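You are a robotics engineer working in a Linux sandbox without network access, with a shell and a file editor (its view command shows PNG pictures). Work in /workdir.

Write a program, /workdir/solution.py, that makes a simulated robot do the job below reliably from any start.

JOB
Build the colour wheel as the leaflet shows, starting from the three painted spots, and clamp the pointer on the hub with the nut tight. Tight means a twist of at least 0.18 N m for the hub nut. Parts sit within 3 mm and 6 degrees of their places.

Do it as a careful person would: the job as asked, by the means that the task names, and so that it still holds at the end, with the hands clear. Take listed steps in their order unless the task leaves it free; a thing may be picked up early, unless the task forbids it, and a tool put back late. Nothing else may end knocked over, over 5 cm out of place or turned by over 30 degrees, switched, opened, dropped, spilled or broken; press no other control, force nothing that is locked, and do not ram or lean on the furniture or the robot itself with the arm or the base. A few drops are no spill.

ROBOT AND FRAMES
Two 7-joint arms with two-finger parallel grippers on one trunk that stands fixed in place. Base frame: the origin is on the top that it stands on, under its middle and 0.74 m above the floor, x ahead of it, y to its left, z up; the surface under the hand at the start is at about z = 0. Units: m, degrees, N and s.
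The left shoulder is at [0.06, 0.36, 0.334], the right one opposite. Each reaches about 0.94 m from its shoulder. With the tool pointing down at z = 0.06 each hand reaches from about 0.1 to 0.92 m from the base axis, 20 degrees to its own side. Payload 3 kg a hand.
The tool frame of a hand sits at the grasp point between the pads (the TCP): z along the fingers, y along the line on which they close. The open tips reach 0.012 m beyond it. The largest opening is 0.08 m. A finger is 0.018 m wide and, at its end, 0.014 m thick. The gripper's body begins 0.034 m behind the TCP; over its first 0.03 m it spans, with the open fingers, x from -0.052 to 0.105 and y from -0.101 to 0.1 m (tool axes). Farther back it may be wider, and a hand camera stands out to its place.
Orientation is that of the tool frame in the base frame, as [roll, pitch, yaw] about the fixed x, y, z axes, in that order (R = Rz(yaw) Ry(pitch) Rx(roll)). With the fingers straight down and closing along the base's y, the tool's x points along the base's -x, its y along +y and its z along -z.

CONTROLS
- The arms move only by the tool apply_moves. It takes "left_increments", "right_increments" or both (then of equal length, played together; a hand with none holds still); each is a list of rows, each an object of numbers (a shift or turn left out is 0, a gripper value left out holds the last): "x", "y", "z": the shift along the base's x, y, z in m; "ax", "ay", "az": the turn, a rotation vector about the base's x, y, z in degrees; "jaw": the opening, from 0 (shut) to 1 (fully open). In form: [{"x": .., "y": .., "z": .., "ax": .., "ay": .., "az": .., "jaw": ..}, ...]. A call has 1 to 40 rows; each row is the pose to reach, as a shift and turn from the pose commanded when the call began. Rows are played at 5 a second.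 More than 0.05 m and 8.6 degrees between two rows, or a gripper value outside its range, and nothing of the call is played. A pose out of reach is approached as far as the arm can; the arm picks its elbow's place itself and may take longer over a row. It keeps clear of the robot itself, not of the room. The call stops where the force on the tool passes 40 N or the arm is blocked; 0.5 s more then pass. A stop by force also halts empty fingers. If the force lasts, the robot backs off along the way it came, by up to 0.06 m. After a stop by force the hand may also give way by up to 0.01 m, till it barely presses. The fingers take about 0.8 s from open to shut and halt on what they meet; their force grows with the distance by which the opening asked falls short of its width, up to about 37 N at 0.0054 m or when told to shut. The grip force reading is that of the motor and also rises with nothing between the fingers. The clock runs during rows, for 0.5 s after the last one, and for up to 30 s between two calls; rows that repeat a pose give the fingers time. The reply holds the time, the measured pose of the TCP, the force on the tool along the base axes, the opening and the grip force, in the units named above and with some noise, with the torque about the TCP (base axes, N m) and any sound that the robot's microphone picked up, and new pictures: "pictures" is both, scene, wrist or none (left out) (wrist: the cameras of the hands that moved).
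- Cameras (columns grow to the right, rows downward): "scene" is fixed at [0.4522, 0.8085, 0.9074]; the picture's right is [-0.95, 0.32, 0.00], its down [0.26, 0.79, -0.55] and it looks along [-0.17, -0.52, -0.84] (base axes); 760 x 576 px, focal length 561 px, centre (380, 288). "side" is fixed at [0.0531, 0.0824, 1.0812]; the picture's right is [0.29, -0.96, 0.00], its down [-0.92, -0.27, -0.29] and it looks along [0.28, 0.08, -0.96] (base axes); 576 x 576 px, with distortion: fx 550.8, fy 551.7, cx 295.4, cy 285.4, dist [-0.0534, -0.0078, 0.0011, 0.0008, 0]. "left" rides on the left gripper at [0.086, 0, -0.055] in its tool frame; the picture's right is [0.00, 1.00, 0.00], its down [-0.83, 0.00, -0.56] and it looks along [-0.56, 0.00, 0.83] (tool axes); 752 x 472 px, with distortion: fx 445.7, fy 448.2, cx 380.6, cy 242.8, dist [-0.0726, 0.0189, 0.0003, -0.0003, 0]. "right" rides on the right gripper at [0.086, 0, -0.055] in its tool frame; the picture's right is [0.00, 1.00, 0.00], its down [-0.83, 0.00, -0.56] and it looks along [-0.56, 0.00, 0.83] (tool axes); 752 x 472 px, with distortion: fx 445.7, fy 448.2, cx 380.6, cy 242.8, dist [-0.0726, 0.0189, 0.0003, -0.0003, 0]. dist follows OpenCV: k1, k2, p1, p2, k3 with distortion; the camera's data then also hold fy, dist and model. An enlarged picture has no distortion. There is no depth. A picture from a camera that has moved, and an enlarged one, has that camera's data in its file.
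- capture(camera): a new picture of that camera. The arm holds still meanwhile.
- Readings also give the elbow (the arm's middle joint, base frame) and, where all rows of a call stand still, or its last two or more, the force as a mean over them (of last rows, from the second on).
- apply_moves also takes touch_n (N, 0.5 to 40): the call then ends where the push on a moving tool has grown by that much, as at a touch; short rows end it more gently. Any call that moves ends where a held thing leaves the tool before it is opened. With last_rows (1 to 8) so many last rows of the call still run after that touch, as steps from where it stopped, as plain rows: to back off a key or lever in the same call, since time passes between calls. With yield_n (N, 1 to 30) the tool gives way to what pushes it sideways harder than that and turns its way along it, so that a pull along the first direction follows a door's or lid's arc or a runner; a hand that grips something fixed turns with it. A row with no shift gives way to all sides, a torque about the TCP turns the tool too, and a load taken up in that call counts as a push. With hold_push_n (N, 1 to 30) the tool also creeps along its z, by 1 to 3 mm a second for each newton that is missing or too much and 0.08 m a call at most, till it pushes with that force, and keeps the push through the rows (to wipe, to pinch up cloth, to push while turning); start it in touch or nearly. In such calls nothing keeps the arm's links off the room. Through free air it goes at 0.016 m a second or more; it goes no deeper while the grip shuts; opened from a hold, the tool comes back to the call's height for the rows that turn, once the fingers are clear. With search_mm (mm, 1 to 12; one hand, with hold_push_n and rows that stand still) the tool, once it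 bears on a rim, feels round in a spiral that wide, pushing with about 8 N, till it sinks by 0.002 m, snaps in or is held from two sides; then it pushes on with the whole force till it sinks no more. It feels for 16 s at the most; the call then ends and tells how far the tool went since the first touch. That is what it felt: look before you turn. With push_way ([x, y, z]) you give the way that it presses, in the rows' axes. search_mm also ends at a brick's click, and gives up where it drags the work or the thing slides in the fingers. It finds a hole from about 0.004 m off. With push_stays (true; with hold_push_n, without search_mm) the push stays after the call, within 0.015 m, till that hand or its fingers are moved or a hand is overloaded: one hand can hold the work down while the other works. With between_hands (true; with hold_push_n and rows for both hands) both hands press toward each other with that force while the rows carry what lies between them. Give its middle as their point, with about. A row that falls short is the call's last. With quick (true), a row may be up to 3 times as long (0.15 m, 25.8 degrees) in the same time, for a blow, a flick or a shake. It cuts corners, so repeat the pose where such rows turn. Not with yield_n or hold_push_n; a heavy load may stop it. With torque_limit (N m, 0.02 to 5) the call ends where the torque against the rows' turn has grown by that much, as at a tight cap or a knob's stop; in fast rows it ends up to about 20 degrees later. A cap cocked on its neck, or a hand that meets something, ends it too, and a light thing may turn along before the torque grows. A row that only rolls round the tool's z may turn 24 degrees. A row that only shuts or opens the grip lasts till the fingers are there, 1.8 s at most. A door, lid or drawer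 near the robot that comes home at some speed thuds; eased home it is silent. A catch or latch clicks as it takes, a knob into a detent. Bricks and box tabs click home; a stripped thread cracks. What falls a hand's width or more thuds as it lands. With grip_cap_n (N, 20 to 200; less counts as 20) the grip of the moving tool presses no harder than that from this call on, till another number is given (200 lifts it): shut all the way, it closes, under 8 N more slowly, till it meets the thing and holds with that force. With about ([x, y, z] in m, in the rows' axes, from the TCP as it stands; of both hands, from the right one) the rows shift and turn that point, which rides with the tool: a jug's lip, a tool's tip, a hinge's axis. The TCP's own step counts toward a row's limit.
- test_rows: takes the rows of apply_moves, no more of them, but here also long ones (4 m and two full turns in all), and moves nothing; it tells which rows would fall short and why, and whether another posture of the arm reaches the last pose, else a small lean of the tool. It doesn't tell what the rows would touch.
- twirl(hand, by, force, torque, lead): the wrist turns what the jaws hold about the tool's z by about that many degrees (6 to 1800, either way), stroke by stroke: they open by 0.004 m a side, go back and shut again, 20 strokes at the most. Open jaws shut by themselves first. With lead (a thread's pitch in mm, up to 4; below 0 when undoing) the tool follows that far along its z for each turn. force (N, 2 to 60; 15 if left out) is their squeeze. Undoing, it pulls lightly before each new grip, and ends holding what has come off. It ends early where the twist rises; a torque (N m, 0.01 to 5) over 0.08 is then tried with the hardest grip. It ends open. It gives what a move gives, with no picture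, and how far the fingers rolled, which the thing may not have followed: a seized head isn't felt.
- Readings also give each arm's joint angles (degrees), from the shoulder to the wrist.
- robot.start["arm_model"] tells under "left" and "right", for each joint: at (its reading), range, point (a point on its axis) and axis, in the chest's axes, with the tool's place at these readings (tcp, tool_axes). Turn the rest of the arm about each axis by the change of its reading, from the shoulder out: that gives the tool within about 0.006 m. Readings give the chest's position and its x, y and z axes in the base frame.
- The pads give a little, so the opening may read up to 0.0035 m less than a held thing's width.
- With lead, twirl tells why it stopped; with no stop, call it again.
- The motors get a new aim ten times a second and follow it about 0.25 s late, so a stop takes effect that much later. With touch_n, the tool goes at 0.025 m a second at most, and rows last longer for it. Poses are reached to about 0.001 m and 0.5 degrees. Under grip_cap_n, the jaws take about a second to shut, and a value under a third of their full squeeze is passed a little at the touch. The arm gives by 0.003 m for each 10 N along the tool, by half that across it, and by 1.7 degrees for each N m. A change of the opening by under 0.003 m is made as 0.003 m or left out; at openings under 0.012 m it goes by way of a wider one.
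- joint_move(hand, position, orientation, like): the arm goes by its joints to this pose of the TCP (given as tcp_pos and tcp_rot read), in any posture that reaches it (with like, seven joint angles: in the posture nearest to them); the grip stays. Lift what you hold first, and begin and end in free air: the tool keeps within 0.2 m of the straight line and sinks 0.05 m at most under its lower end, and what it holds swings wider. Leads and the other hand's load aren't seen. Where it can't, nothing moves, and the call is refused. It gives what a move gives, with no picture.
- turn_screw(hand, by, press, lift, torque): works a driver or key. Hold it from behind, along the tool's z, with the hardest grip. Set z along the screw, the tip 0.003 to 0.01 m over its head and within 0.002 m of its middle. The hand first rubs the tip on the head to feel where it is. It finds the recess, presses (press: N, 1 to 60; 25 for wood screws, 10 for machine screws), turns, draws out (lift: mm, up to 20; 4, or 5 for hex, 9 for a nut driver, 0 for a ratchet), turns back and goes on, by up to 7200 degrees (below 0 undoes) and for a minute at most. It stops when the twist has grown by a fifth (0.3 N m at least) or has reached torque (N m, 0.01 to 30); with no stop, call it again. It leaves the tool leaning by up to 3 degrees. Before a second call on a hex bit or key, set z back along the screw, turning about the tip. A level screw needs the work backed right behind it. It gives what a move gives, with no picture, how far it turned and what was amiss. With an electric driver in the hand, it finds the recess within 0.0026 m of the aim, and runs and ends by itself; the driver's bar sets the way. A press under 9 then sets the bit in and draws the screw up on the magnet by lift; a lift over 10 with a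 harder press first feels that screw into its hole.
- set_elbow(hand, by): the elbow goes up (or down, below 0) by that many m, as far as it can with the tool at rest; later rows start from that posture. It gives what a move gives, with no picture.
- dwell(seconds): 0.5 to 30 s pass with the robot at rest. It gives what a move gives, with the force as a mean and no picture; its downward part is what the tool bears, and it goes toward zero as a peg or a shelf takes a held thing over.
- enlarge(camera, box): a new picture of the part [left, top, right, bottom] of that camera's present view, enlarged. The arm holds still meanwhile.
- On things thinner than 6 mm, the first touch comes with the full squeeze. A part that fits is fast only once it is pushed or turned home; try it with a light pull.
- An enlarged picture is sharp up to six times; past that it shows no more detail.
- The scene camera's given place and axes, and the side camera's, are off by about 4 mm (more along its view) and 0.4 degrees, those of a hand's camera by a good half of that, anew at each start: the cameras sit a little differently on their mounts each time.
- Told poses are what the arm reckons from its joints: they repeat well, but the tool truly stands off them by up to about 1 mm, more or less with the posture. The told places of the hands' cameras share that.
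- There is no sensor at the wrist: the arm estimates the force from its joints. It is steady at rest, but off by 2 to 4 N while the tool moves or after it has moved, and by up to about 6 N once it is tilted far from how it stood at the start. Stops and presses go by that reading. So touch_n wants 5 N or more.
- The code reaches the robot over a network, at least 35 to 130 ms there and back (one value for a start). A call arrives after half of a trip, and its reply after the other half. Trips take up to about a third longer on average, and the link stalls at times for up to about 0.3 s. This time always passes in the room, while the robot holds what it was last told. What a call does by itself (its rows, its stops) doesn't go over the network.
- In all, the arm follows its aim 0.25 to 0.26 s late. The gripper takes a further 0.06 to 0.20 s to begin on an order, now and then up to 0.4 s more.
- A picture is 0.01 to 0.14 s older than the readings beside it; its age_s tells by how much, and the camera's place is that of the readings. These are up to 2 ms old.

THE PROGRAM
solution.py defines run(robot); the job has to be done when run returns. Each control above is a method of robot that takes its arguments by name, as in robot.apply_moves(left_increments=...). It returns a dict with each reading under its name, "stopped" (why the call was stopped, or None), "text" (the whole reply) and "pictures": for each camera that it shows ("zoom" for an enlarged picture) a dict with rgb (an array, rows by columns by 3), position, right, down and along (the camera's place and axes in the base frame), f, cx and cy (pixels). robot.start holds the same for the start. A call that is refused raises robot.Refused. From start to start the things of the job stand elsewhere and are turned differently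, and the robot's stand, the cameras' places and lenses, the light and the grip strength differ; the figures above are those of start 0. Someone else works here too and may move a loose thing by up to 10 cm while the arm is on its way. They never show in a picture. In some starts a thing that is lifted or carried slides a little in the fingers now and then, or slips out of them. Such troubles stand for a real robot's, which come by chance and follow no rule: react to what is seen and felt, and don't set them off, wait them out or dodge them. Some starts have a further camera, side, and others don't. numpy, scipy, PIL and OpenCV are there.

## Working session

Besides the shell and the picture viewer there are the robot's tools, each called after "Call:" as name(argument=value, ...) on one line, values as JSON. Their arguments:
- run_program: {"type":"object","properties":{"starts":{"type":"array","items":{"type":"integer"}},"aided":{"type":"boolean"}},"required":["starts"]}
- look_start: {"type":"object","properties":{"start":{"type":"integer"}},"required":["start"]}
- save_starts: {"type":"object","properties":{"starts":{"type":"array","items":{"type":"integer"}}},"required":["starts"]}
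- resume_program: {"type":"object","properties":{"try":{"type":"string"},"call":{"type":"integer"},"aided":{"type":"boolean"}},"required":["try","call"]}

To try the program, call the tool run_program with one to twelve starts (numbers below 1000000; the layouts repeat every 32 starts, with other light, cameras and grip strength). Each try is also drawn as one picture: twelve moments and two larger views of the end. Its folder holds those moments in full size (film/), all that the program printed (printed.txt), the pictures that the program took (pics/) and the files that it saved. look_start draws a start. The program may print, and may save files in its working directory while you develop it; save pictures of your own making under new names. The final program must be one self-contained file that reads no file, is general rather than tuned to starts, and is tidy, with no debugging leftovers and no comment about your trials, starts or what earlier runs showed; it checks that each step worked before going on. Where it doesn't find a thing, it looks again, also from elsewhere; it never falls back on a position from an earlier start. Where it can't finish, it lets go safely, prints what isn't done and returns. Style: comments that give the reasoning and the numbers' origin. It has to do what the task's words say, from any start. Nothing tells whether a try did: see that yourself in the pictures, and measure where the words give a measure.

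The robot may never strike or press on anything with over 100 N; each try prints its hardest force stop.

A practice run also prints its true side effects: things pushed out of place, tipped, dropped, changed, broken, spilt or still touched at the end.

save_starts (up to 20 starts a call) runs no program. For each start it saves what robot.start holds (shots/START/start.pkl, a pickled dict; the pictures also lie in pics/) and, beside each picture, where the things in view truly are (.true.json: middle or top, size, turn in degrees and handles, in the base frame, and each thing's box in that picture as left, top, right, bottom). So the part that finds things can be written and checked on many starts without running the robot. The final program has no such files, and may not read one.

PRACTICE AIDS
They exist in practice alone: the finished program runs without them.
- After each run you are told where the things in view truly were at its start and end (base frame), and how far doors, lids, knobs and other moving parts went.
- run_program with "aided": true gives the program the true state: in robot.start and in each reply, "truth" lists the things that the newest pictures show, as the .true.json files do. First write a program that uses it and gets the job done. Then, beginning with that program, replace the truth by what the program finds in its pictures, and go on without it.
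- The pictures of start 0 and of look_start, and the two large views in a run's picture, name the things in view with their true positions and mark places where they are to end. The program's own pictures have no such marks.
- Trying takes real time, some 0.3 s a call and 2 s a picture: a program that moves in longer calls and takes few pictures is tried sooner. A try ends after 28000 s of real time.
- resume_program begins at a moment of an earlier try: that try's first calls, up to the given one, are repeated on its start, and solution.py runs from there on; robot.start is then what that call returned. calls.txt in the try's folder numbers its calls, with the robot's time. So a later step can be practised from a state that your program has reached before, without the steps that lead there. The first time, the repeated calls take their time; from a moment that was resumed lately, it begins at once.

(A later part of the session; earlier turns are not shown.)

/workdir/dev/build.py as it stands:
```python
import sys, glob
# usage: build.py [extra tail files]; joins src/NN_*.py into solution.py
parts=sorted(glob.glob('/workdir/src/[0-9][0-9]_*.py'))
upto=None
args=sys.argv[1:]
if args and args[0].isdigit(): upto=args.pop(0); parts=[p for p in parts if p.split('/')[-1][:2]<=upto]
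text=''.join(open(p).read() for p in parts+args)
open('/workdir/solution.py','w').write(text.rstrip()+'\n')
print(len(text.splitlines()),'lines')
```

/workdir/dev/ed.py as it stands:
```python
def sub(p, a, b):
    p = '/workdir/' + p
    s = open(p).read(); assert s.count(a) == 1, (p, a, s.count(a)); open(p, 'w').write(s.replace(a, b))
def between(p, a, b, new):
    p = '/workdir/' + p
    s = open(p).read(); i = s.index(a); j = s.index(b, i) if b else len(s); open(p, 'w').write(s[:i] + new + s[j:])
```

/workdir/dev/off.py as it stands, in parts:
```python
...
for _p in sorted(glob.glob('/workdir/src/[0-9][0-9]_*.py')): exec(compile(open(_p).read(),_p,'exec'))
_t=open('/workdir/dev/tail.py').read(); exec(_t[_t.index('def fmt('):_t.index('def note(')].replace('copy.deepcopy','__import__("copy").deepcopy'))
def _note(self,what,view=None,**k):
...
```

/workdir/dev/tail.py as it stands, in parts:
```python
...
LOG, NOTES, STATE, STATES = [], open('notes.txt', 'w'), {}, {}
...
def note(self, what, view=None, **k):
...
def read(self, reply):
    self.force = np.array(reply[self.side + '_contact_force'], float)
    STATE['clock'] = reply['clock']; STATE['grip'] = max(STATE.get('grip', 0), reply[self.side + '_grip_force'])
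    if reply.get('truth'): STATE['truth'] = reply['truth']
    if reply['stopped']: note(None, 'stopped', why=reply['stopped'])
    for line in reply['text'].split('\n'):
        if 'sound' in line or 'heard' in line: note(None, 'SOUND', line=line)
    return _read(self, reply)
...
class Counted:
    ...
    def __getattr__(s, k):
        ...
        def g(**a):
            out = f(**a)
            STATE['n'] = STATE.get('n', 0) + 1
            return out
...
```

Call:
run_program(starts=[1039,1040,1041,1042,1045,1046,1047,1049,1050,1052,1054,1025])

```text
start 1039: the program ran to its end; ended at 957 s after 589 calls; force stops 0; side effects: none; picture: runs/049_start1039/film.png
truly, at the start (base frame, m): colour wheel disc middle [0.355, 0.2, 0.028], turned -90.0 degrees; primrose tint tile middle [0.297, -0.186, 0.011], turned -98.0 degrees; peach tint tile middle [0.383, -0.23, 0.011], turned 116.0 degrees; rose tint tile middle [0.4, 0.518, 0.011], turned -75.0 degrees; lilac tint tile middle [0.185, -0.131, 0.01], turned 4.0 degrees; sky tint tile middle [0.268, -0.023, 0.011], turned 12.0 degrees; mint tint tile middle [0.315, 0.405, 0.011], turned -90.0 degrees; yellow hue tile middle [0.211, 0.389, 0.011], turned 0.0 degrees; yellow orange hue tile middle [0.407, 0.405, 0.011], turned 169.0 degrees; orange hue tile middle [0.315, -0.097, 0.011], turned -90.0 degrees; red orange hue tile middle [0.305, 0.596, 0.011], turned -101.0 degrees; red hue tile middle [0.406, 0.004, 0.011], turned -78.0 degrees; red violet hue tile middle [0.486, 0.615, 0.011], turned -114.0 degrees; violet hue tile middle [0.476, -0.103, 0.011], turned -85.0 degrees; blue violet hue tile middle [0.194, 0.555, 0.011], turned -40.0 degrees; blue hue tile middle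 [0.2, -0.216, 0.011], turned -105.0 degrees
truly, at the end (base frame, m): colour wheel disc middle [0.353, 0.199, 0.028], turned -109.0 degrees; primrose tint tile middle [0.395, 0.185, 0.02], turned -109.0 degrees; peach tint tile middle [0.362, 0.155, 0.02], turned -169.0 degrees; rose tint tile middle [0.319, 0.17, 0.02], turned 131.0 degrees; lilac tint tile middle [0.311, 0.213, 0.02], turned 72.0 degrees; sky tint tile middle [0.344, 0.242, 0.02], turned 11.0 degrees; mint tint tile middle [0.386, 0.228, 0.02], turned -49.0 degrees; yellow hue tile middle [0.454, 0.164, 0.02], turned -109.0 degrees; yellow orange hue tile middle [0.423, 0.118, 0.02], turned -139.0 degrees; orange hue tile middle [0.373, 0.093, 0.02], turned -169.0 degrees; red orange hue tile middle [0.319, 0.097, 0.02], turned 161.0 degrees; red hue tile middle [0.273, 0.128, 0.02], turned 131.0 degrees; red violet hue tile middle [0.248, 0.177, 0.02], turned 101.0 degrees; violet hue tile middle [0.252, 0.233, 0.02], turned 72.0 degrees; blue violet hue tile middle [0.282, 0.279, 0.02], turned 41.0 degrees; blue hue tile middle [0.332, 0.304, 0.02], turned 11.0 degrees
The wheel is built and the nut is tight.

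start 1040: the program ran to its end; ended at 1003 s after 603 calls; force stops 1, the hardest at 40 N; side effects: none; picture: runs/049_start1040/film.png
truly, at the start (base frame, m): colour wheel disc middle [0.351, 0.289, 0.028], turned -90.0 degrees; primrose tint tile middle [0.284, -0.145, 0.011], turned -161.0 degrees; peach tint tile middle [0.236, -0.004, 0.011], turned -69.0 degrees; rose tint tile middle [0.39, 0.587, 0.011], turned -90.0 degrees; lilac tint tile middle [0.372, -0.104, 0.011], turned -122.0 degrees; sky tint tile middle [0.313, 0.084, 0.011], turned -90.0 degrees; mint tint tile middle [0.31, 0.494, 0.011], turned -90.0 degrees; yellow hue tile middle [0.186, 0.504, 0.011], turned 178.0 degrees; yellow orange hue tile middle [0.31, 0.586, 0.011], turned -90.0 degrees; orange hue tile middle [0.313, -0.008, 0.011], turned -90.0 degrees; red orange hue tile middle [0.323, 0.688, 0.011], turned -29.0 degrees; red hue tile middle [0.393, 0.085, 0.011], turned -90.0 degrees; red violet hue tile middle [0.39, 0.495, 0.011], turned -90.0 degrees; violet hue tile middle [0.454, -0.084, 0.011], turned -12.0 degrees; blue violet hue tile middle [0.187, 0.593, 0.011], turned 71.0 degrees; blue hue tile middle [0.193, -0.134, 0.011], turned -84.0 degrees
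truly, at the end (base frame, m): colour wheel disc middle [0.35, 0.29, 0.028], turned -90.0 degrees; primrose tint tile middle [0.395, 0.29, 0.02], turned -90.0 degrees; peach tint tile middle [0.373, 0.252, 0.02], turned -150.0 degrees; rose tint tile middle [0.328, 0.251, 0.02], turned 150.0 degrees; lilac tint tile middle [0.306, 0.29, 0.02], turned 91.0 degrees; sky tint tile middle [0.328, 0.328, 0.02], turned 30.0 degrees; mint tint tile middle [0.372, 0.329, 0.02], turned -30.0 degrees; yellow hue tile middle [0.457, 0.29, 0.02], turned -90.0 degrees; yellow orange hue tile middle [0.443, 0.237, 0.02], turned -120.0 degrees; orange hue tile middle [0.404, 0.198, 0.02], turned -150.0 degrees; red orange hue tile middle [0.351, 0.183, 0.02], turned 180.0 degrees; red hue tile middle [0.297, 0.198, 0.02], turned 150.0 degrees; red violet hue tile middle [0.258, 0.237, 0.02], turned 120.0 degrees; violet hue tile middle [0.244, 0.29, 0.02], turned 90.0 degrees; blue violet hue tile middle [0.258, 0.343, 0.02], turned 60.0 degrees; blue hue tile middle [0.297, 0.383, 0.02], turned 30.0 degrees
The wheel is built and the nut is tight.

start 1041: the program ran to its end; ended at 1045 s after 676 calls; force stops 0; side effects: none; picture: runs/049_start1041/film.png
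truly, at the start (base frame, m): colour wheel disc middle [0.355, 0.2, 0.028], turned -90.0 degrees; primrose tint tile middle [0.315, -0.189, 0.011], turned -90.0 degrees; peach tint tile middle [0.31, -0.021, 0.011], turned -175.0 degrees; rose tint tile middle [0.389, 0.514, 0.011], turned 131.0 degrees; lilac tint tile middle [0.236, -0.142, 0.011], turned 170.0 degrees; sky tint tile middle [0.488, -0.226, 0.011], turned 143.0 degrees; mint tint tile middle [0.329, 0.421, 0.011], turned -2.0 degrees; yellow hue tile middle [0.209, 0.39, 0.011], turned -176.0 degrees; yellow orange hue tile middle [0.315, 0.497, 0.011], turned -90.0 degrees; orange hue tile middle [0.315, -0.097, 0.011], turned -90.0 degrees; red orange hue tile middle [0.315, 0.589, 0.011], turned -90.0 degrees; red hue tile middle [0.463, -0.025, 0.011], turned -105.0 degrees; red violet hue tile middle [0.395, 0.405, 0.011], turned -90.0 degrees; violet hue tile middle [0.395, -0.189, 0.011], turned -90.0 degrees; blue violet hue tile middle [0.182, 0.475, 0.01], turned 81.0 degrees; blue hue tile middle [0.208, -0.25, 0.01], turned 136.0 degrees
truly, at the end (base frame, m): colour wheel disc middle [0.353, 0.199, 0.028], turned -109.0 degrees; primrose tint tile middle [0.396, 0.185, 0.02], turned -109.0 degrees; peach tint tile middle [0.362, 0.156, 0.02], turned -169.0 degrees; rose tint tile middle [0.319, 0.171, 0.02], turned 131.0 degrees; lilac tint tile middle [0.311, 0.214, 0.02], turned 71.0 degrees; sky tint tile middle [0.345, 0.243, 0.02], turned 11.0 degrees; mint tint tile middle [0.387, 0.229, 0.02], turned -49.0 degrees; yellow hue tile middle [0.455, 0.165, 0.02], turned -109.0 degrees; yellow orange hue tile middle [0.423, 0.119, 0.02], turned -139.0 degrees; orange hue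 tile middle [0.374, 0.094, 0.02], turned -169.0 degrees; red orange hue tile middle [0.318, 0.099, 0.02], turned 161.0 degrees; red hue tile middle [0.273, 0.13, 0.02], turned 131.0 degrees; red violet hue tile middle [0.248, 0.179, 0.02], turned 101.0 degrees; violet hue tile middle [0.252, 0.235, 0.02], turned 71.0 degrees; blue violet hue tile middle [0.284, 0.281, 0.02], turned 41.0 degrees; blue hue tile middle [0.333, 0.305, 0.02], turned 11.0 degrees
The wheel is built and the nut is tight.

start 1042: the program ran to its end; ended at 972 s after 615 calls; force stops 1, the hardest at 40 N; side effects: none; picture: runs/049_start1042/film.png
truly, at the start (base frame, m): colour wheel disc middle [0.355, 0.2, 0.028], turned -90.0 degrees; primrose tint tile middle [0.394, -0.125, 0.011], turned 21.0 degrees; peach tint tile middle [0.477, -0.151, 0.011], turned -135.0 degrees; rose tint tile middle [0.384, 0.613, 0.011], turned 63.0 degrees; lilac tint tile middle [0.235, -0.097, 0.011], turned -90.0 degrees; sky tint tile middle [0.324, -0.023, 0.011], turned 2.0 degrees; mint tint tile middle [0.302, 0.417, 0.011], turned -176.0 degrees; yellow hue tile middle [0.235, 0.405, 0.011], turned -90.0 degrees; yellow orange hue tile middle [0.39, 0.495, 0.011], turned -175.0 degrees; orange hue tile middle [0.315, -0.097, 0.011], turned -90.0 degrees; red orange hue tile middle [0.315, 0.589, 0.011], turned -90.0 degrees; red hue tile middle [0.395, -0.005, 0.011], turned -90.0 degrees; red violet hue tile middle [0.395, 0.405, 0.011], turned -90.0 degrees; violet hue tile middle [0.434, -0.25, 0.009], turned 81.0 degrees; blue violet hue tile middle [0.19, 0.516, 0.011], turned -6.0 degrees; blue hue tile middle [0.241, -0.219, 0.011], turned 145.0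 degrees
truly, at the end (base frame, m): colour wheel disc middle [0.354, 0.2, 0.028], turned -109.0 degrees; primrose tint tile middle [0.396, 0.186, 0.02], turned -109.0 degrees; peach tint tile middle [0.362, 0.156, 0.02], turned -169.0 degrees; rose tint tile middle [0.32, 0.171, 0.02], turned 131.0 degrees; lilac tint tile middle [0.312, 0.215, 0.02], turned 71.0 degrees; sky tint tile middle [0.346, 0.244, 0.02], turned 10.0 degrees; mint tint tile middle [0.388, 0.229, 0.02], turned -50.0 degrees; yellow hue tile middle [0.455, 0.165, 0.02], turned -109.0 degrees; yellow orange hue tile middle [0.424, 0.119, 0.02], turned -139.0 degrees; orange hue tile middle [0.374, 0.095, 0.02], turned -169.0 degrees; red orange hue tile middle [0.318, 0.1, 0.02], turned 161.0 degrees; red hue tile middle [0.273, 0.131, 0.02], turned 131.0 degrees; red violet hue tile middle [0.249, 0.181, 0.02], turned 100.0 degrees; violet hue tile middle [0.253, 0.236, 0.02], turned 71.0 degrees; blue violet hue tile middle [0.285, 0.282, 0.02], turned 41.0 degrees; blue hue tile middle [0.334, 0.305, 0.02], turned 11.0 degrees
The wheel is built and the nut is tight.

start 1045: the program ran to its end; ended at 754 s after 738 calls; force stops 0; side effects: none; picture: runs/049_start1045/film.png
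truly, at the start (base frame, m): colour wheel disc middle [0.341, 0.25, 0.028], turned -91.0 degrees; primrose tint tile middle [0.342, -0.176, 0.011], turned 113.0 degrees; peach tint tile middle [0.417, -0.016, 0.011], turned 87.0 degrees; rose tint tile middle [0.476, 0.669, 0.011], turned -18.0 degrees; lilac tint tile middle [0.217, -0.045, 0.011], turned -91.0 degrees; sky tint tile middle [0.298, 0.046, 0.011], turned -91.0 degrees; mint tint tile middle [0.394, 0.549, 0.011], turned -73.0 degrees; yellow hue tile middle [0.203, 0.464, 0.011], turned -139.0 degrees; yellow orange hue tile middle [0.305, 0.548, 0.011], turned -91.0 degrees; orange hue tile middle [0.297, -0.046, 0.011], turned -91.0 degrees; red orange hue tile middle [0.306, 0.64, 0.011], turned -91.0 degrees; red hue tile middle [0.389, 0.057, 0.011], turned -6.0 degrees; red violet hue tile middle [0.384, 0.455, 0.011], turned -91.0 degrees; violet hue tile middle [0.468, -0.117, 0.011], turned -35.0 degrees; blue violet hue tile middle [0.225, 0.549, 0.011], turned -91.0 degrees; blue hue tile middle [0.213, -0.198, 0.01], turned -44.0 degrees
truly, at the end (base frame, m): colour wheel disc middle [0.341, 0.25, 0.028], turned -91.0 degrees; primrose tint tile middle [0.342, -0.176, 0.011], turned 113.0 degrees; peach tint tile middle [0.417, -0.016, 0.011], turned 87.0 degrees; rose tint tile middle [0.476, 0.669, 0.011], turned -18.0 degrees; lilac tint tile middle [0.217, -0.045, 0.011], turned -91.0 degrees; sky tint tile middle [0.298, 0.046, 0.011], turned -91.0 degrees; mint tint tile middle [0.394, 0.549, 0.011], turned -73.0 degrees; yellow hue tile middle [0.448, 0.248, 0.02], turned -91.0 degrees; yellow orange hue tile middle [0.433, 0.195, 0.02], turned -121.0 degrees; orange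 hue tile middle [0.394, 0.157, 0.02], turned -151.0 degrees; red orange hue tile middle [0.339, 0.143, 0.02], turned 179.0 degrees; red hue tile middle [0.286, 0.158, 0.02], turned 149.0 degrees; red violet hue tile middle [0.248, 0.198, 0.02], turned 119.0 degrees; violet hue tile middle [0.234, 0.252, 0.02], turned 89.0 degrees; blue violet hue tile middle [0.225, 0.549, 0.011], turned -91.0 degrees; blue hue tile middle [0.289, 0.344, 0.02], turned 29.0 degrees
Stopped: no way forward is found. Not done: blue-violet, primrose, peach, rose, lilac, sky, mint, pointer, nut

start 1046: the program ran to its end; ended at 1311 s after 732 calls; force stops 0; side effects: none; picture: runs/049_start1046/film.png
truly, at the start (base frame, m): colour wheel disc middle [0.355, 0.25, 0.028], turned -90.0 degrees; primrose tint tile middle [0.279, -0.134, 0.011], turned 97.0 degrees; peach tint tile middle [0.352, -0.042, 0.011], turned -20.0 degrees; rose tint tile middle [0.395, 0.547, 0.011], turned -90.0 degrees; lilac tint tile middle [0.201, -0.041, 0.011], turned -10.0 degrees; sky tint tile middle [0.382, 0.039, 0.011], turned -49.0 degrees; mint tint tile middle [0.471, 0.689, 0.011], turned 175.0 degrees; yellow hue tile middle [0.216, 0.429, 0.011], turned -4.0 degrees; yellow orange hue tile middle [0.318, 0.529, 0.011], turned 20.0 degrees; orange hue tile middle [0.387, -0.118, 0.011], turned -177.0 degrees; red orange hue tile middle [0.337, 0.632, 0.011], turned 80.0 degrees; red hue tile middle [0.479, -0.105, 0.011], turned -160.0 degrees; red violet hue tile middle [0.336, 0.444, 0.011], turned 109.0 degrees; violet hue tile middle [0.454, -0.199, 0.01], turned 130.0 degrees; blue violet hue tile middle [0.184, 0.548, 0.01], turned 102.0 degrees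; blue hue tile middle [0.186, -0.198, 0.009], turned 117.0 degrees
truly, at the end (base frame, m): colour wheel disc middle [0.354, 0.249, 0.028], turned -94.0 degrees; primrose tint tile middle [0.398, 0.246, 0.02], turned -94.0 degrees; peach tint tile middle [0.373, 0.209, 0.02], turned -154.0 degrees; rose tint tile middle [0.329, 0.212, 0.02], turned 146.0 degrees; lilac tint tile middle [0.31, 0.251, 0.02], turned 86.0 degrees; sky tint tile middle [0.334, 0.289, 0.02], turned 26.0 degrees; mint tint tile middle [0.378, 0.286, 0.02], turned -34.0 degrees; yellow hue tile middle [0.46, 0.242, 0.02], turned -94.0 degrees; yellow orange hue tile middle [0.443, 0.19, 0.02], turned -124.0 degrees; orange hue tile middle [0.401, 0.153, 0.02], turned -154.0 degrees; red orange hue tile middle [0.347, 0.142, 0.02], turned 176.0 degrees; red hue tile middle [0.294, 0.16, 0.02], turned 146.0 degrees; red violet hue tile middle [0.258, 0.201, 0.02], turned 116.0 degrees; violet hue tile middle [0.247, 0.256, 0.02], turned 86.0 degrees; blue violet hue tile middle [0.265, 0.308, 0.02], turned 56.0 degrees; blue hue tile middle [0.307, 0.345, 0.02], turned 26.0 degrees
The wheel is built and the nut is tight.

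start 1047: the program ran to its end; ended at 1173 s after 714 calls; force stops 1, the hardest at 40 N; side effects: none; picture: runs/049_start1047/film.png
truly, at the start (base frame, m): colour wheel disc middle [0.305, 0.2, 0.028], turned -90.0 degrees; primrose tint tile middle [0.3, -0.246, 0.01], turned -89.0 degrees; peach tint tile middle [0.32, -0.172, 0.011], turned -158.0 degrees; rose tint tile middle [0.345, 0.497, 0.011], turned -90.0 degrees; lilac tint tile middle [0.185, -0.097, 0.011], turned -90.0 degrees; sky tint tile middle [0.265, -0.005, 0.011], turned -90.0 degrees; mint tint tile middle [0.274, 0.419, 0.011], turned -180.0 degrees; yellow hue tile middle [0.182, 0.38, 0.011], turned -1.0 degrees; yellow orange hue tile middle [0.265, 0.497, 0.011], turned -90.0 degrees; orange hue tile middle [0.343, -0.086, 0.011], turned -165.0 degrees; red orange hue tile middle [0.256, 0.609, 0.011], turned 118.0 degrees; red hue tile middle [0.345, -0.005, 0.011], turned -90.0 degrees; red violet hue tile middle [0.345, 0.405, 0.011], turned -90.0 degrees; violet hue tile middle [0.406, -0.216, 0.011], turned 178.0 degrees; blue violet hue tile middle [0.185, 0.497, 0.011], turned -90.0 degrees; blue hue tile middle [0.204, -0.232, 0.011], turned -108.0 degrees
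truly, at the end (base frame, m): colour wheel disc middle [0.304, 0.199, 0.028], turned -71.0 degrees; primrose tint tile middle [0.346, 0.214, 0.02], turned -71.0 degrees; peach tint tile middle [0.338, 0.171, 0.02], turned -130.0 degrees; rose tint tile middle [0.296, 0.156, 0.02], turned 169.0 degrees; lilac tint tile middle [0.262, 0.185, 0.02], turned 110.0 degrees; sky tint tile middle [0.27, 0.229, 0.02], turned 49.0 degrees; mint tint tile middle [0.311, 0.244, 0.02], turned -11.0 degrees; yellow hue tile middle [0.405, 0.235, 0.02], turned -71.0 degrees; yellow orange hue tile middle [0.409, 0.18, 0.02], turned -101.0 degrees; orange hue tile middle [0.385, 0.13, 0.02], turned -131.0 degrees; red orange hue tile middle [0.339, 0.099, 0.02], turned -160.0 degrees; red hue tile middle [0.284, 0.095, 0.02], turned 169.0 degrees; red violet hue tile middle [0.234, 0.118, 0.02], turned 139.0 degrees; violet hue tile middle [0.202, 0.164, 0.02], turned 109.0 degrees; blue violet hue tile middle [0.199, 0.219, 0.02], turned 79.0 degrees; blue hue tile middle [0.222, 0.27, 0.02], turned 49.0 degrees
The wheel is built and the nut is tight.

start 1049: the program ran to its end; ended at 1086 s after 663 calls; force stops 1, the hardest at 40 N; side effects: none; picture: runs/049_start1049/film.png
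truly, at the start (base frame, m): colour wheel disc middle [0.355, 0.2, 0.028], turned -90.0 degrees; primrose tint tile middle [0.213, -0.096, 0.011], turned -18.0 degrees; peach tint tile middle [0.298, -0.126, 0.011], turned 3.0 degrees; rose tint tile middle [0.395, 0.497, 0.011], turned -90.0 degrees; lilac tint tile middle [0.42, 0.009, 0.011], turned 78.0 degrees; sky tint tile middle [0.315, -0.005, 0.011], turned -90.0 degrees; mint tint tile middle [0.315, 0.405, 0.011], turned -90.0 degrees; yellow hue tile middle [0.182, 0.379, 0.01], turned 180.0 degrees; yellow orange hue tile middle [0.315, 0.497, 0.011], turned -90.0 degrees; orange hue tile middle [0.497, -0.153, 0.011], turned -83.0 degrees; red orange hue tile middle [0.184, 0.457, 0.01], turned -165.0 degrees; red hue tile middle [0.41, -0.088, 0.011], turned -92.0 degrees; red violet hue tile middle [0.395, 0.405, 0.011], turned -90.0 degrees; violet hue tile middle [0.453, -0.234, 0.011], turned 95.0 degrees; blue violet hue tile middle [0.388, 0.59, 0.011], turned 13.0 degrees; blue hue tile middle [0.182, -0.206, 0.01], turned 64.0 degrees
truly, at the end (base frame, m): colour wheel disc middle [0.354, 0.201, 0.028], turned -109.0 degrees; primrose tint tile middle [0.396, 0.187, 0.02], turned -109.0 degrees; peach tint tile middle [0.362, 0.157, 0.02], turned -169.0 degrees; rose tint tile middle [0.32, 0.172, 0.02], turned 131.0 degrees; lilac tint tile middle [0.312, 0.216, 0.02], turned 71.0 degrees; sky tint tile middle [0.345, 0.245, 0.02], turned 11.0 degrees; mint tint tile middle [0.388, 0.23, 0.02], turned -49.0 degrees; yellow hue tile middle [0.455, 0.166, 0.02], turned -109.0 degrees; yellow orange hue tile middle [0.424, 0.12, 0.02], turned -139.0 degrees; orange hue tile middle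 [0.374, 0.096, 0.02], turned -169.0 degrees; red orange hue tile middle [0.319, 0.1, 0.02], turned 161.0 degrees; red hue tile middle [0.273, 0.131, 0.02], turned 131.0 degrees; red violet hue tile middle [0.249, 0.181, 0.02], turned 101.0 degrees; violet hue tile middle [0.253, 0.236, 0.02], turned 71.0 degrees; blue violet hue tile middle [0.284, 0.282, 0.02], turned 41.0 degrees; blue hue tile middle [0.334, 0.306, 0.02], turned 11.0 degrees
The wheel is built and the nut is tight.

start 1050: the program ran to its end; ended at 1384 s after 784 calls; force stops 0; side effects: none; picture: runs/049_start1050/film.png
truly, at the start (base frame, m): colour wheel disc middle [0.312, 0.298, 0.028], turned -1.0 degrees; primrose tint tile middle [0.336, -0.077, 0.011], turned -124.0 degrees; peach tint tile middle [0.413, 0.006, 0.011], turned 95.0 degrees; rose tint tile middle [0.497, 0.72, 0.011], turned 113.0 degrees; lilac tint tile middle [0.311, 0.018, 0.011], turned -139.0 degrees; sky tint tile middle [0.315, 0.095, 0.011], turned -90.0 degrees; mint tint tile middle [0.304, 0.49, 0.011], turned -91.0 degrees; yellow hue tile middle [0.362, 0.51, 0.011], turned 84.0 degrees; yellow orange hue tile middle [0.209, 0.507, 0.011], turned -153.0 degrees; orange hue tile middle [0.481, 0.093, 0.011], turned 81.0 degrees; red orange hue tile middle [0.315, 0.689, 0.011], turned -90.0 degrees; red hue tile middle [0.38, 0.113, 0.011], turned 176.0 degrees; red violet hue tile middle [0.422, 0.505, 0.011], turned -91.0 degrees; violet hue tile middle [0.457, -0.136, 0.011], turned -19.0 degrees; blue violet hue tile middle [0.39, 0.602, 0.011], turned -130.0 degrees; blue hue tile middle [0.192, -0.096, 0.011], turned 145.0 degrees
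truly, at the end (base frame, m): colour wheel disc middle [0.312, 0.299, 0.028], turned 18.0 degrees; primrose tint tile middle [0.299, 0.341, 0.02], turned 17.0 degrees; peach tint tile middle [0.342, 0.332, 0.02], turned -42.0 degrees; lilac tint tile middle [0.327, 0.256, 0.02], turned -163.0 degrees; sky tint tile middle [0.282, 0.266, 0.02], turned 138.0 degrees; mint tint tile middle [0.269, 0.308, 0.02], turned 78.0 degrees; yellow hue tile middle [0.28, 0.401, 0.02], turned 17.0 degrees; yellow orange hue tile middle [0.336, 0.403, 0.02], turned -13.0 degrees; orange hue tile middle [0.384, 0.378, 0.02], turned -42.0 degrees; red orange hue tile middle [0.415, 0.331, 0.02], turned -73.0 degrees; red hue tile middle [0.417, 0.276, 0.02], turned -103.0 degrees; red violet hue tile middle [0.391, 0.226, 0.02], turned -133.0 degrees; violet hue tile middle [0.344, 0.197, 0.02], turned -162.0 degrees; blue violet hue tile middle [0.289, 0.195, 0.02], turned 168.0 degrees; blue hue tile middle [0.24, 0.22, 0.02], turned 138.0 degrees; green hue tile middle [0.208, 0.322, 0.02], turned 78.0 degrees
The wheel is built and the nut is tight.

start 1052: the program ran to its end; ended at 1033 s after 656 calls; force stops 0; side effects: none; picture: runs/049_start1052/film.png
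truly, at the start (base frame, m): colour wheel disc middle [0.336, 0.187, 0.028], turned -88.0 degrees; primrose tint tile middle [0.359, -0.235, 0.011], turned 155.0 degrees; peach tint tile middle [0.513, -0.122, 0.01], turned -19.0 degrees; rose tint tile middle [0.364, 0.485, 0.011], turned -88.0 degrees; lilac tint tile middle [0.226, -0.137, 0.011], turned 4.0 degrees; sky tint tile middle [0.242, -0.055, 0.011], turned -92.0 degrees; mint tint tile middle [0.288, 0.39, 0.011], turned -88.0 degrees; yellow hue tile middle [0.222, 0.38, 0.011], turned 146.0 degrees; yellow orange hue tile middle [0.297, 0.512, 0.011], turned -145.0 degrees; orange hue tile middle [0.307, -0.112, 0.011], turned -88.0 degrees; red orange hue tile middle [0.286, 0.594, 0.011], turned 28.0 degrees; red hue tile middle [0.383, -0.059, 0.011], turned 32.0 degrees; red violet hue tile middle [0.368, 0.393, 0.011], turned -88.0 degrees; violet hue tile middle [0.462, -0.207, 0.011], turned -155.0 degrees; blue violet hue tile middle [0.204, 0.479, 0.011], turned -88.0 degrees; blue hue tile middle [0.199, -0.247, 0.011], turned 128.0 degrees
truly, at the end (base frame, m): colour wheel disc middle [0.333, 0.187, 0.028], turned -88.0 degrees; primrose tint tile middle [0.377, 0.188, 0.02], turned -88.0 degrees; peach tint tile middle [0.356, 0.149, 0.02], turned -148.0 degrees; rose tint tile middle [0.312, 0.147, 0.02], turned 152.0 degrees; lilac tint tile middle [0.288, 0.185, 0.02], turned 92.0 degrees; sky tint tile middle [0.309, 0.225, 0.02], turned 32.0 degrees; mint tint tile middle [0.354, 0.226, 0.02], turned -28.0 degrees; yellow hue tile middle [0.439, 0.191, 0.02], turned -88.0 degrees; yellow orange hue tile middle [0.427, 0.137, 0.02], turned -118.0 degrees; orange hue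 tile middle [0.389, 0.096, 0.02], turned -148.0 degrees; red orange hue tile middle [0.336, 0.08, 0.02], turned -178.0 degrees; red hue tile middle [0.283, 0.092, 0.02], turned 152.0 degrees; red violet hue tile middle [0.241, 0.13, 0.02], turned 122.0 degrees; violet hue tile middle [0.226, 0.183, 0.02], turned 92.0 degrees; blue violet hue tile middle [0.238, 0.237, 0.02], turned 62.0 degrees; blue hue tile middle [0.276, 0.278, 0.02], turned 32.0 degrees
The wheel is built and the nut is tight.

start 1054: the program ran to its end; ended at 1023 s after 644 calls; force stops 0; side effects: none; picture: runs/049_start1054/film.png
truly, at the start (base frame, m): colour wheel disc middle [0.349, 0.201, 0.028], turned -90.0 degrees; primrose tint tile middle [0.299, -0.224, 0.011], turned -155.0 degrees; peach tint tile middle [0.378, -0.14, 0.011], turned -160.0 degrees; rose tint tile middle [0.39, 0.498, 0.011], turned -90.0 degrees; lilac tint tile middle [0.194, -0.1, 0.011], turned -88.0 degrees; sky tint tile middle [0.309, -0.004, 0.011], turned -90.0 degrees; mint tint tile middle [0.31, 0.406, 0.011], turned -90.0 degrees; yellow hue tile middle [0.23, 0.406, 0.011], turned -90.0 degrees; yellow orange hue tile middle [0.319, 0.49, 0.011], turned 49.0 degrees; orange hue tile middle [0.247, -0.103, 0.011], turned 95.0 degrees; red orange hue tile middle [0.311, 0.59, 0.011], turned -90.0 degrees; red hue tile middle [0.503, -0.134, 0.011], turned 43.0 degrees; red violet hue tile middle [0.39, 0.406, 0.011], turned -90.0 degrees; violet hue tile middle [0.399, 0.003, 0.011], turned -66.0 degrees; blue violet hue tile middle [0.224, 0.532, 0.011], turned 151.0 degrees; blue hue tile middle [0.228, -0.188, 0.011], turned -90.0 degrees
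truly, at the end (base frame, m): colour wheel disc middle [0.348, 0.203, 0.028], turned -90.0 degrees; primrose tint tile middle [0.393, 0.203, 0.02], turned -90.0 degrees; peach tint tile middle [0.371, 0.165, 0.02], turned -150.0 degrees; rose tint tile middle [0.326, 0.164, 0.02], turned 150.0 degrees; lilac tint tile middle [0.304, 0.203, 0.02], turned 90.0 degrees; sky tint tile middle [0.326, 0.242, 0.02], turned 30.0 degrees; mint tint tile middle [0.371, 0.242, 0.02], turned -30.0 degrees; yellow hue tile middle [0.455, 0.203, 0.02], turned -90.0 degrees; yellow orange hue tile middle [0.441, 0.15, 0.02], turned -120.0 degrees; orange hue tile middle [0.402, 0.111, 0.02], turned -150.0 degrees; red orange hue tile middle [0.349, 0.096, 0.02], turned 180.0 degrees; red hue tile middle [0.295, 0.11, 0.02], turned 150.0 degrees; red violet hue tile middle [0.255, 0.15, 0.02], turned 120.0 degrees; violet hue tile middle [0.242, 0.204, 0.02], turned 90.0 degrees; blue violet hue tile middle [0.255, 0.257, 0.02], turned 60.0 degrees; blue hue tile middle [0.295, 0.296, 0.02], turned 30.0 degrees
The wheel is built and the nut is tight.

start 1025: the program ran to its end; ended at 936 s after 602 calls; force stops 2, the hardest at 40 N; side effects: none; picture: runs/049_start1025/film.png
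truly, at the start (base frame, m): colour wheel disc middle [0.355, 0.3, 0.028], turned -90.0 degrees; primrose tint tile middle [0.325, -0.148, 0.01], turned 75.0 degrees; peach tint tile middle [0.395, 0.003, 0.011], turned -90.0 degrees; rose tint tile middle [0.406, 0.627, 0.011], turned 151.0 degrees; lilac tint tile middle [0.206, -0.007, 0.011], turned -94.0 degrees; sky tint tile middle [0.363, 0.071, 0.011], turned -4.0 degrees; mint tint tile middle [0.376, 0.482, 0.011], turned 177.0 degrees; yellow hue tile middle [0.179, 0.503, 0.009], turned -5.0 degrees; yellow orange hue tile middle [0.285, 0.492, 0.011], turned 173.0 degrees; orange hue tile middle [0.315, 0.003, 0.011], turned -90.0 degrees; red orange hue tile middle [0.315, 0.689, 0.011], turned -90.0 degrees; red hue tile middle [0.471, -0.008, 0.011], turned -167.0 degrees; red violet hue tile middle [0.495, 0.728, 0.011], turned -18.0 degrees; violet hue tile middle [0.395, -0.089, 0.011], turned -90.0 degrees; blue violet hue tile middle [0.194, 0.591, 0.011], turned 130.0 degrees; blue hue tile middle [0.213, -0.128, 0.011], turned 96.0 degrees
truly, at the end (base frame, m): colour wheel disc middle [0.356, 0.299, 0.028], turned -90.0 degrees; primrose tint tile middle [0.4, 0.3, 0.02], turned -90.0 degrees; peach tint tile middle [0.379, 0.261, 0.02], turned -149.0 degrees; rose tint tile middle [0.333, 0.26, 0.02], turned 150.0 degrees; lilac tint tile middle [0.312, 0.299, 0.02], turned 91.0 degrees; sky tint tile middle [0.333, 0.338, 0.02], turned 30.0 degrees; mint tint tile middle [0.378, 0.338, 0.02], turned -30.0 degrees; yellow hue tile middle [0.463, 0.3, 0.02], turned -90.0 degrees; yellow orange hue tile middle [0.449, 0.247, 0.02], turned -120.0 degrees; orange hue tile middle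 [0.41, 0.207, 0.02], turned -150.0 degrees; red orange hue tile middle [0.356, 0.192, 0.02], turned -179.0 degrees; red hue tile middle [0.303, 0.207, 0.02], turned 150.0 degrees; red violet hue tile middle [0.264, 0.245, 0.02], turned 120.0 degrees; violet hue tile middle [0.249, 0.299, 0.02], turned 90.0 degrees; blue violet hue tile middle [0.263, 0.352, 0.02], turned 61.0 degrees; blue hue tile middle [0.302, 0.392, 0.02], turned 30.0 degrees
The wheel is built and the nut is tight.
```

```bash
cd /workdir; cmp solution.py dev/final_049.py && echo same; cat runs/049_start1045/printed.txt; awk '{print $NF}' runs/049_start1045/calls.txt | sort | uniq -c; tail -60 runs/049_start1045/calls.txt | cut -c1-100 | paste - - - ; ls runs/049_start1045/pics | grep png | tail -12
```

```text
same
Stopped: no way forward is found. Not done: blue-violet, primrose, peach, rose, lilac, sky, mint, pointer, nut
    175 apply_moves
    178 joint_move
294 590.7 s joint_move	295 592.0 s joint_move	296 593.3 s joint_move
297 596.7 s joint_move	298 598.3 s joint_move	299 599.7 s joint_move
300 606.1 s joint_move	301 608.5 s joint_move	302 609.9 s joint_move
303 611.1 s joint_move	304 616.8 s joint_move	305 618.4 s joint_move
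306 625.2 s joint_move	307 627.1 s joint_move	308 628.4 s joint_move
309 629.8 s joint_move	310 633.6 s joint_move	311 637.3 s joint_move
312 641.8 s joint_move	313 643.8 s joint_move	314 645.1 s joint_move
315 646.5 s joint_move	316 652.1 s joint_move	317 653.6 s joint_move
318 655.0 s joint_move	319 662.2 s joint_move	320 664.4 s joint_move
321 665.8 s joint_move	322 669.3 s joint_move	323 672.6 s joint_move
324 674.1 s joint_move	325 677.1 s joint_move	326 681.5 s joint_move
327 683.7 s joint_move	328 685.0 s joint_move	329 686.3 s joint_move
330 692.0 s joint_move	331 693.5 s joint_move	332 700.4 s joint_move
333 702.3 s joint_move	334 703.7 s joint_move	335 705.0 s joint_move
336 706.4 s joint_move	337 709.9 s joint_move	338 712.7 s joint_move
339 714.4 s joint_move	340 715.9 s joint_move	341 718.8 s joint_move
342 723.3 s joint_move	343 725.5 s joint_move	344 726.8 s joint_move
345 728.1 s joint_move	346 733.7 s joint_move	347 735.2 s joint_move
348 742.0 s joint_move	349 744.0 s joint_move	350 745.4 s joint_move
351 746.8 s joint_move	352 748.5 s apply_moves	353 753.6 s joint_move
225_left.png
236_left.png
238_left.png
243_left.png
248_left.png
260_left.png
262_left.png
268_left.png
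271_left.png
277_left.png
280_left.png
285_left.png
```

View /workdir/runs/049_start1045/film.png

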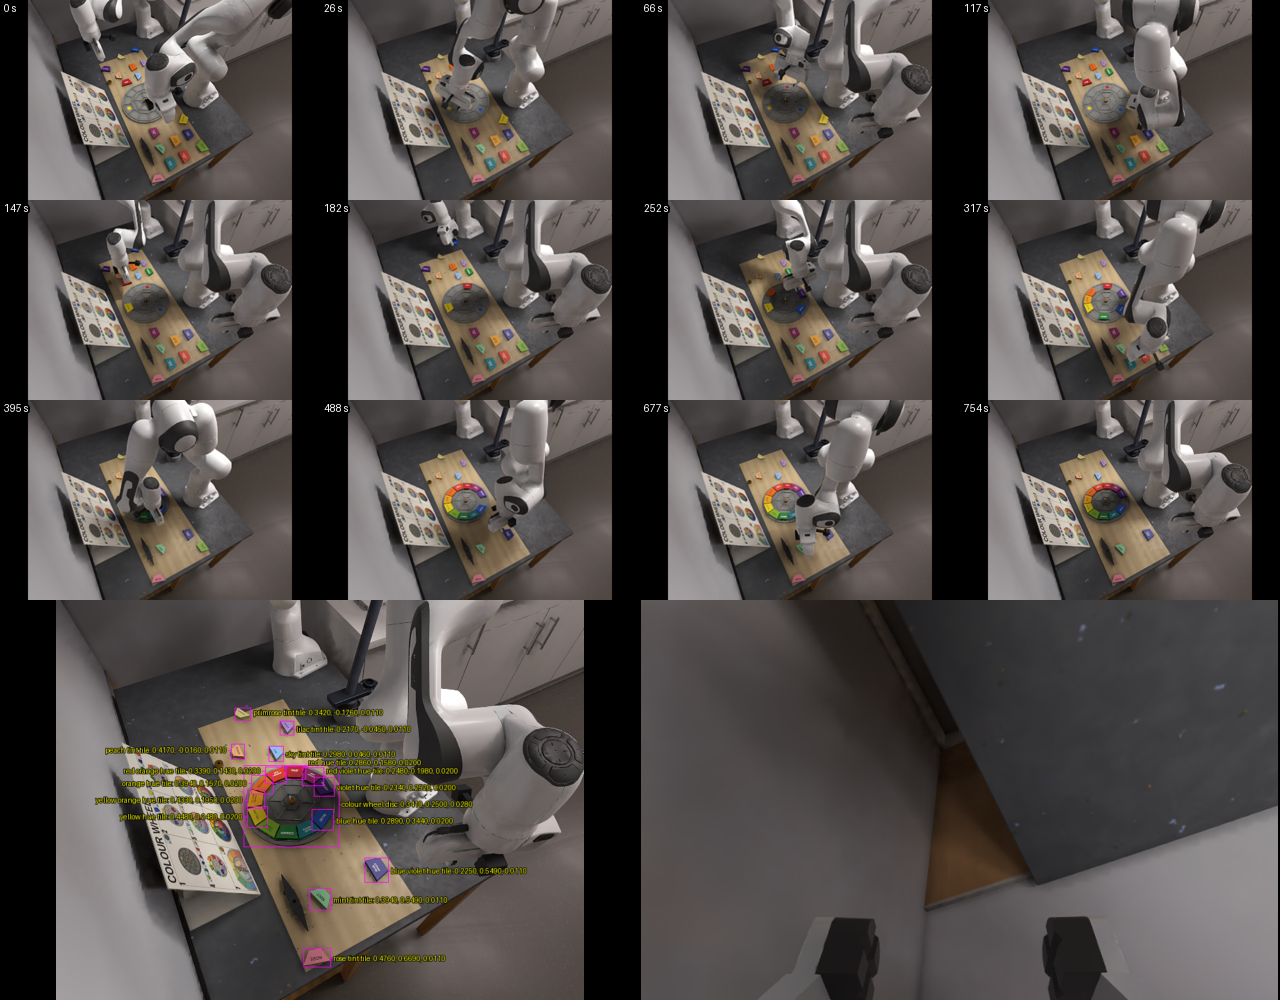

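```bash
cd /workdir && cat > dev/e1.py <<'E'
exec(open('/workdir/dev/ed.py').read())
sub('dev/tail.py', "            out = f(**a)\n", "            try: out = f(**a)\n            except s._r.Refused as e:\n                note(None, 'why', text=str(e), at=np.array(STATE['job'].arms[a.get('hand') == 'right'].q)); raise\n")
E
python3 dev/e1.py && python3 dev/build.py dev/tail.py
```

```text
2144 lines
```

Call:
run_program(starts=[1045], aided=true)

```text
start 1045: the program ran to its end; ended at 1031 s after 625 calls; force stops 1, the hardest at 40 N; side effects: none; picture: runs/050_start1045/film.png
truly, at the start (base frame, m): colour wheel disc middle [0.341, 0.25, 0.028], turned -91.0 degrees; primrose tint tile middle [0.342, -0.176, 0.011], turned 113.0 degrees; peach tint tile middle [0.417, -0.016, 0.011], turned 87.0 degrees; rose tint tile middle [0.476, 0.669, 0.011], turned -18.0 degrees; lilac tint tile middle [0.217, -0.045, 0.011], turned -91.0 degrees; sky tint tile middle [0.298, 0.046, 0.011], turned -91.0 degrees; mint tint tile middle [0.394, 0.549, 0.011], turned -73.0 degrees; yellow hue tile middle [0.203, 0.464, 0.011], turned -139.0 degrees; yellow orange hue tile middle [0.305, 0.548, 0.011], turned -91.0 degrees; orange hue tile middle [0.297, -0.046, 0.011], turned -91.0 degrees; red orange hue tile middle [0.306, 0.64, 0.011], turned -91.0 degrees; red hue tile middle [0.389, 0.057, 0.011], turned -6.0 degrees; red violet hue tile middle [0.384, 0.455, 0.011], turned -91.0 degrees; violet hue tile middle [0.468, -0.117, 0.011], turned -35.0 degrees; blue violet hue tile middle [0.225, 0.549, 0.011], turned -91.0 degrees; blue hue tile middle [0.213, -0.198, 0.01], turned -44.0 degrees
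truly, at the end (base frame, m): colour wheel disc middle [0.341, 0.25, 0.028], turned -109.0 degrees; primrose tint tile middle [0.383, 0.236, 0.02], turned -109.0 degrees; peach tint tile middle [0.348, 0.207, 0.02], turned -169.0 degrees; rose tint tile middle [0.307, 0.221, 0.02], turned 131.0 degrees; lilac tint tile middle [0.298, 0.265, 0.02], turned 71.0 degrees; sky tint tile middle [0.332, 0.294, 0.02], turned 10.0 degrees; mint tint tile middle [0.374, 0.279, 0.02], turned -49.0 degrees; yellow hue tile middle [0.441, 0.215, 0.02], turned -110.0 degrees; yellow orange hue tile middle [0.41, 0.169, 0.02], turned -139.0 degrees; orange hue tile middle [0.361, 0.145, 0.02], turned -169.0 degrees; red orange hue tile middle [0.305, 0.15, 0.02], turned 161.0 degrees; red hue tile middle [0.26, 0.181, 0.02], turned 131.0 degrees; red violet hue tile middle [0.236, 0.231, 0.02], turned 101.0 degrees; violet hue tile middle [0.24, 0.286, 0.02], turned 70.0 degrees; blue violet hue tile middle [0.27, 0.332, 0.02], turned 41.0 degrees; blue hue tile middle [0.321, 0.356, 0.02], turned 11.0 degrees
real 1161 cpu 92 pictures 108 seated 20 tight True grip 25.9
```

```bash
cd /workdir && grep " why " runs/050_start1045/notes.txt | sed 's/.*text=//; s/ at=.*//' | sed 's/[0-9.]\+/N/g' | sort | uniq -c; grep -E " (plan|why|refusal|turned|SETBACK) " runs/050_start1045/notes.txt | cut -c1-210 | grep -B3 -A8 "name=blue-violet" | head -50; sed -n '225,296p' runs/049_start1045/calls.txt | cut -c1-40 | paste - - - -
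```

```text
     26 it found no way there; nothing moved
205 383s c66 refusal q=[-32 15 32 148 130 -16 34]
215 395s c67 plan name=yellow-green arm=left cost=0.00 firm=True
240 437s c70 turned d=-0.10 by=-19.40
243 440s c71 plan name=blue-violet arm=left cost=0.00 firm=True
255 466s c73 why text=it found no way there; nothing moved at=[-93 7.00 106 159 164 -24 -111]
255 466s c73 refusal q=[55 17 0.22 140 0.92 23 -36]
255 466s c73 why text=it found no way there; nothing moved at=[-93 7.00 106 159 164 -24 -111]
255 466s c73 refusal q=[10 14 32 145 50 8.88 -59]
255 466s c73 why text=it found no way there; nothing moved at=[-93 7.00 106 159 164 -24 -111]
255 466s c73 refusal q=[-19 12 53 149 82 -0.57 -74]
256 469s c73 why text=it found no way there; nothing moved at=[-49 10 74 152 118 -10 -92]
256 469s c73 refusal q=[55 17 0.22 140 0.92 23 -36]
--
256 469s c73 refusal q=[24 15 22 143 36 13 -53]
256 469s c73 why text=it found no way there; nothing moved at=[-49 10 74 152 118 -10 -92]
256 469s c73 refusal q=[2.90 14 37 146 60 6.53 -64]
263 482s c74 plan name=blue-violet arm=left cost=30.00 firm=True
270 493s c75 why text=it found no way there; nothing moved at=[58 17 -0.80 144 26 13 -57]
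270 493s c75 refusal q=[54 3.63 6.12 168 92 -8.48 -24]
283 512s c76 plan name=primrose arm=left cost=0.00 firm=True
299 534s c78 plan name=peach arm=right cost=0.00 firm=True
316 560s c80 plan name=rose arm=left cost=0.00 firm=True
325 578s c81 why text=it found no way there; nothing moved at=[-25 16 17 144 88 5.50 -39]
325 578s c81 refusal q=[-7.40 13 38 142 157 -25 -8.00]
325 578s c81 why text=it found no way there; nothing moved at=[-25 16 17 144 88 5.50 -39]
225 410.8 s apply_moves	226 412.1 s apply_moves	227 415.1 s joint_move	228 415.9 s apply_moves
229 417.0 s apply_moves	230 417.9 s apply_moves	231 418.8 s apply_moves	232 420.0 s apply_moves
233 421.4 s apply_moves	234 422.4 s apply_moves	235 423.2 s apply_moves	236 427.9 s joint_move
237 429.5 s joint_move	238 430.8 s joint_move	239 437.6 s joint_move	240 439.4 s joint_move
241 440.7 s joint_move	242 442.1 s joint_move	243 443.5 s joint_move	244 446.9 s joint_move
245 450.3 s joint_move	246 451.7 s joint_move	247 454.9 s joint_move	248 459.6 s joint_move
249 461.7 s joint_move	250 463.1 s joint_move	251 464.4 s joint_move	252 470.1 s joint_move
253 471.7 s joint_move	254 473.1 s joint_move	255 480.3 s joint_move	256 482.4 s joint_move
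257 483.8 s joint_move	258 485.1 s joint_move	259 486.4 s joint_move	260 489.7 s joint_move
261 491.1 s joint_move	262 494.8 s joint_move	263 499.2 s joint_move	264 501.3 s joint_move
265 502.6 s joint_move	266 503.9 s joint_move	267 509.7 s joint_move	268 511.1 s joint_move
269 518.0 s joint_move	270 520.1 s joint_move	271 521.3 s joint_move	272 525.0 s joint_move
273 528.6 s joint_move	274 533.2 s joint_move	275 535.3 s joint_move	276 536.7 s joint_move
277 538.0 s joint_move	278 543.8 s joint_move	279 545.2 s joint_move	280 552.0 s joint_move
281 553.9 s joint_move	282 555.3 s joint_move	283 556.7 s joint_move	284 560.8 s joint_move
285 564.3 s joint_move	286 568.9 s joint_move	287 571.0 s joint_move	288 572.3 s joint_move
289 573.6 s joint_move	290 579.2 s joint_move	291 580.7 s joint_move	292 582.1 s joint_move
293 588.9 s joint_move	294 590.7 s joint_move	295 592.0 s joint_move	296 593.3 s joint_move
```

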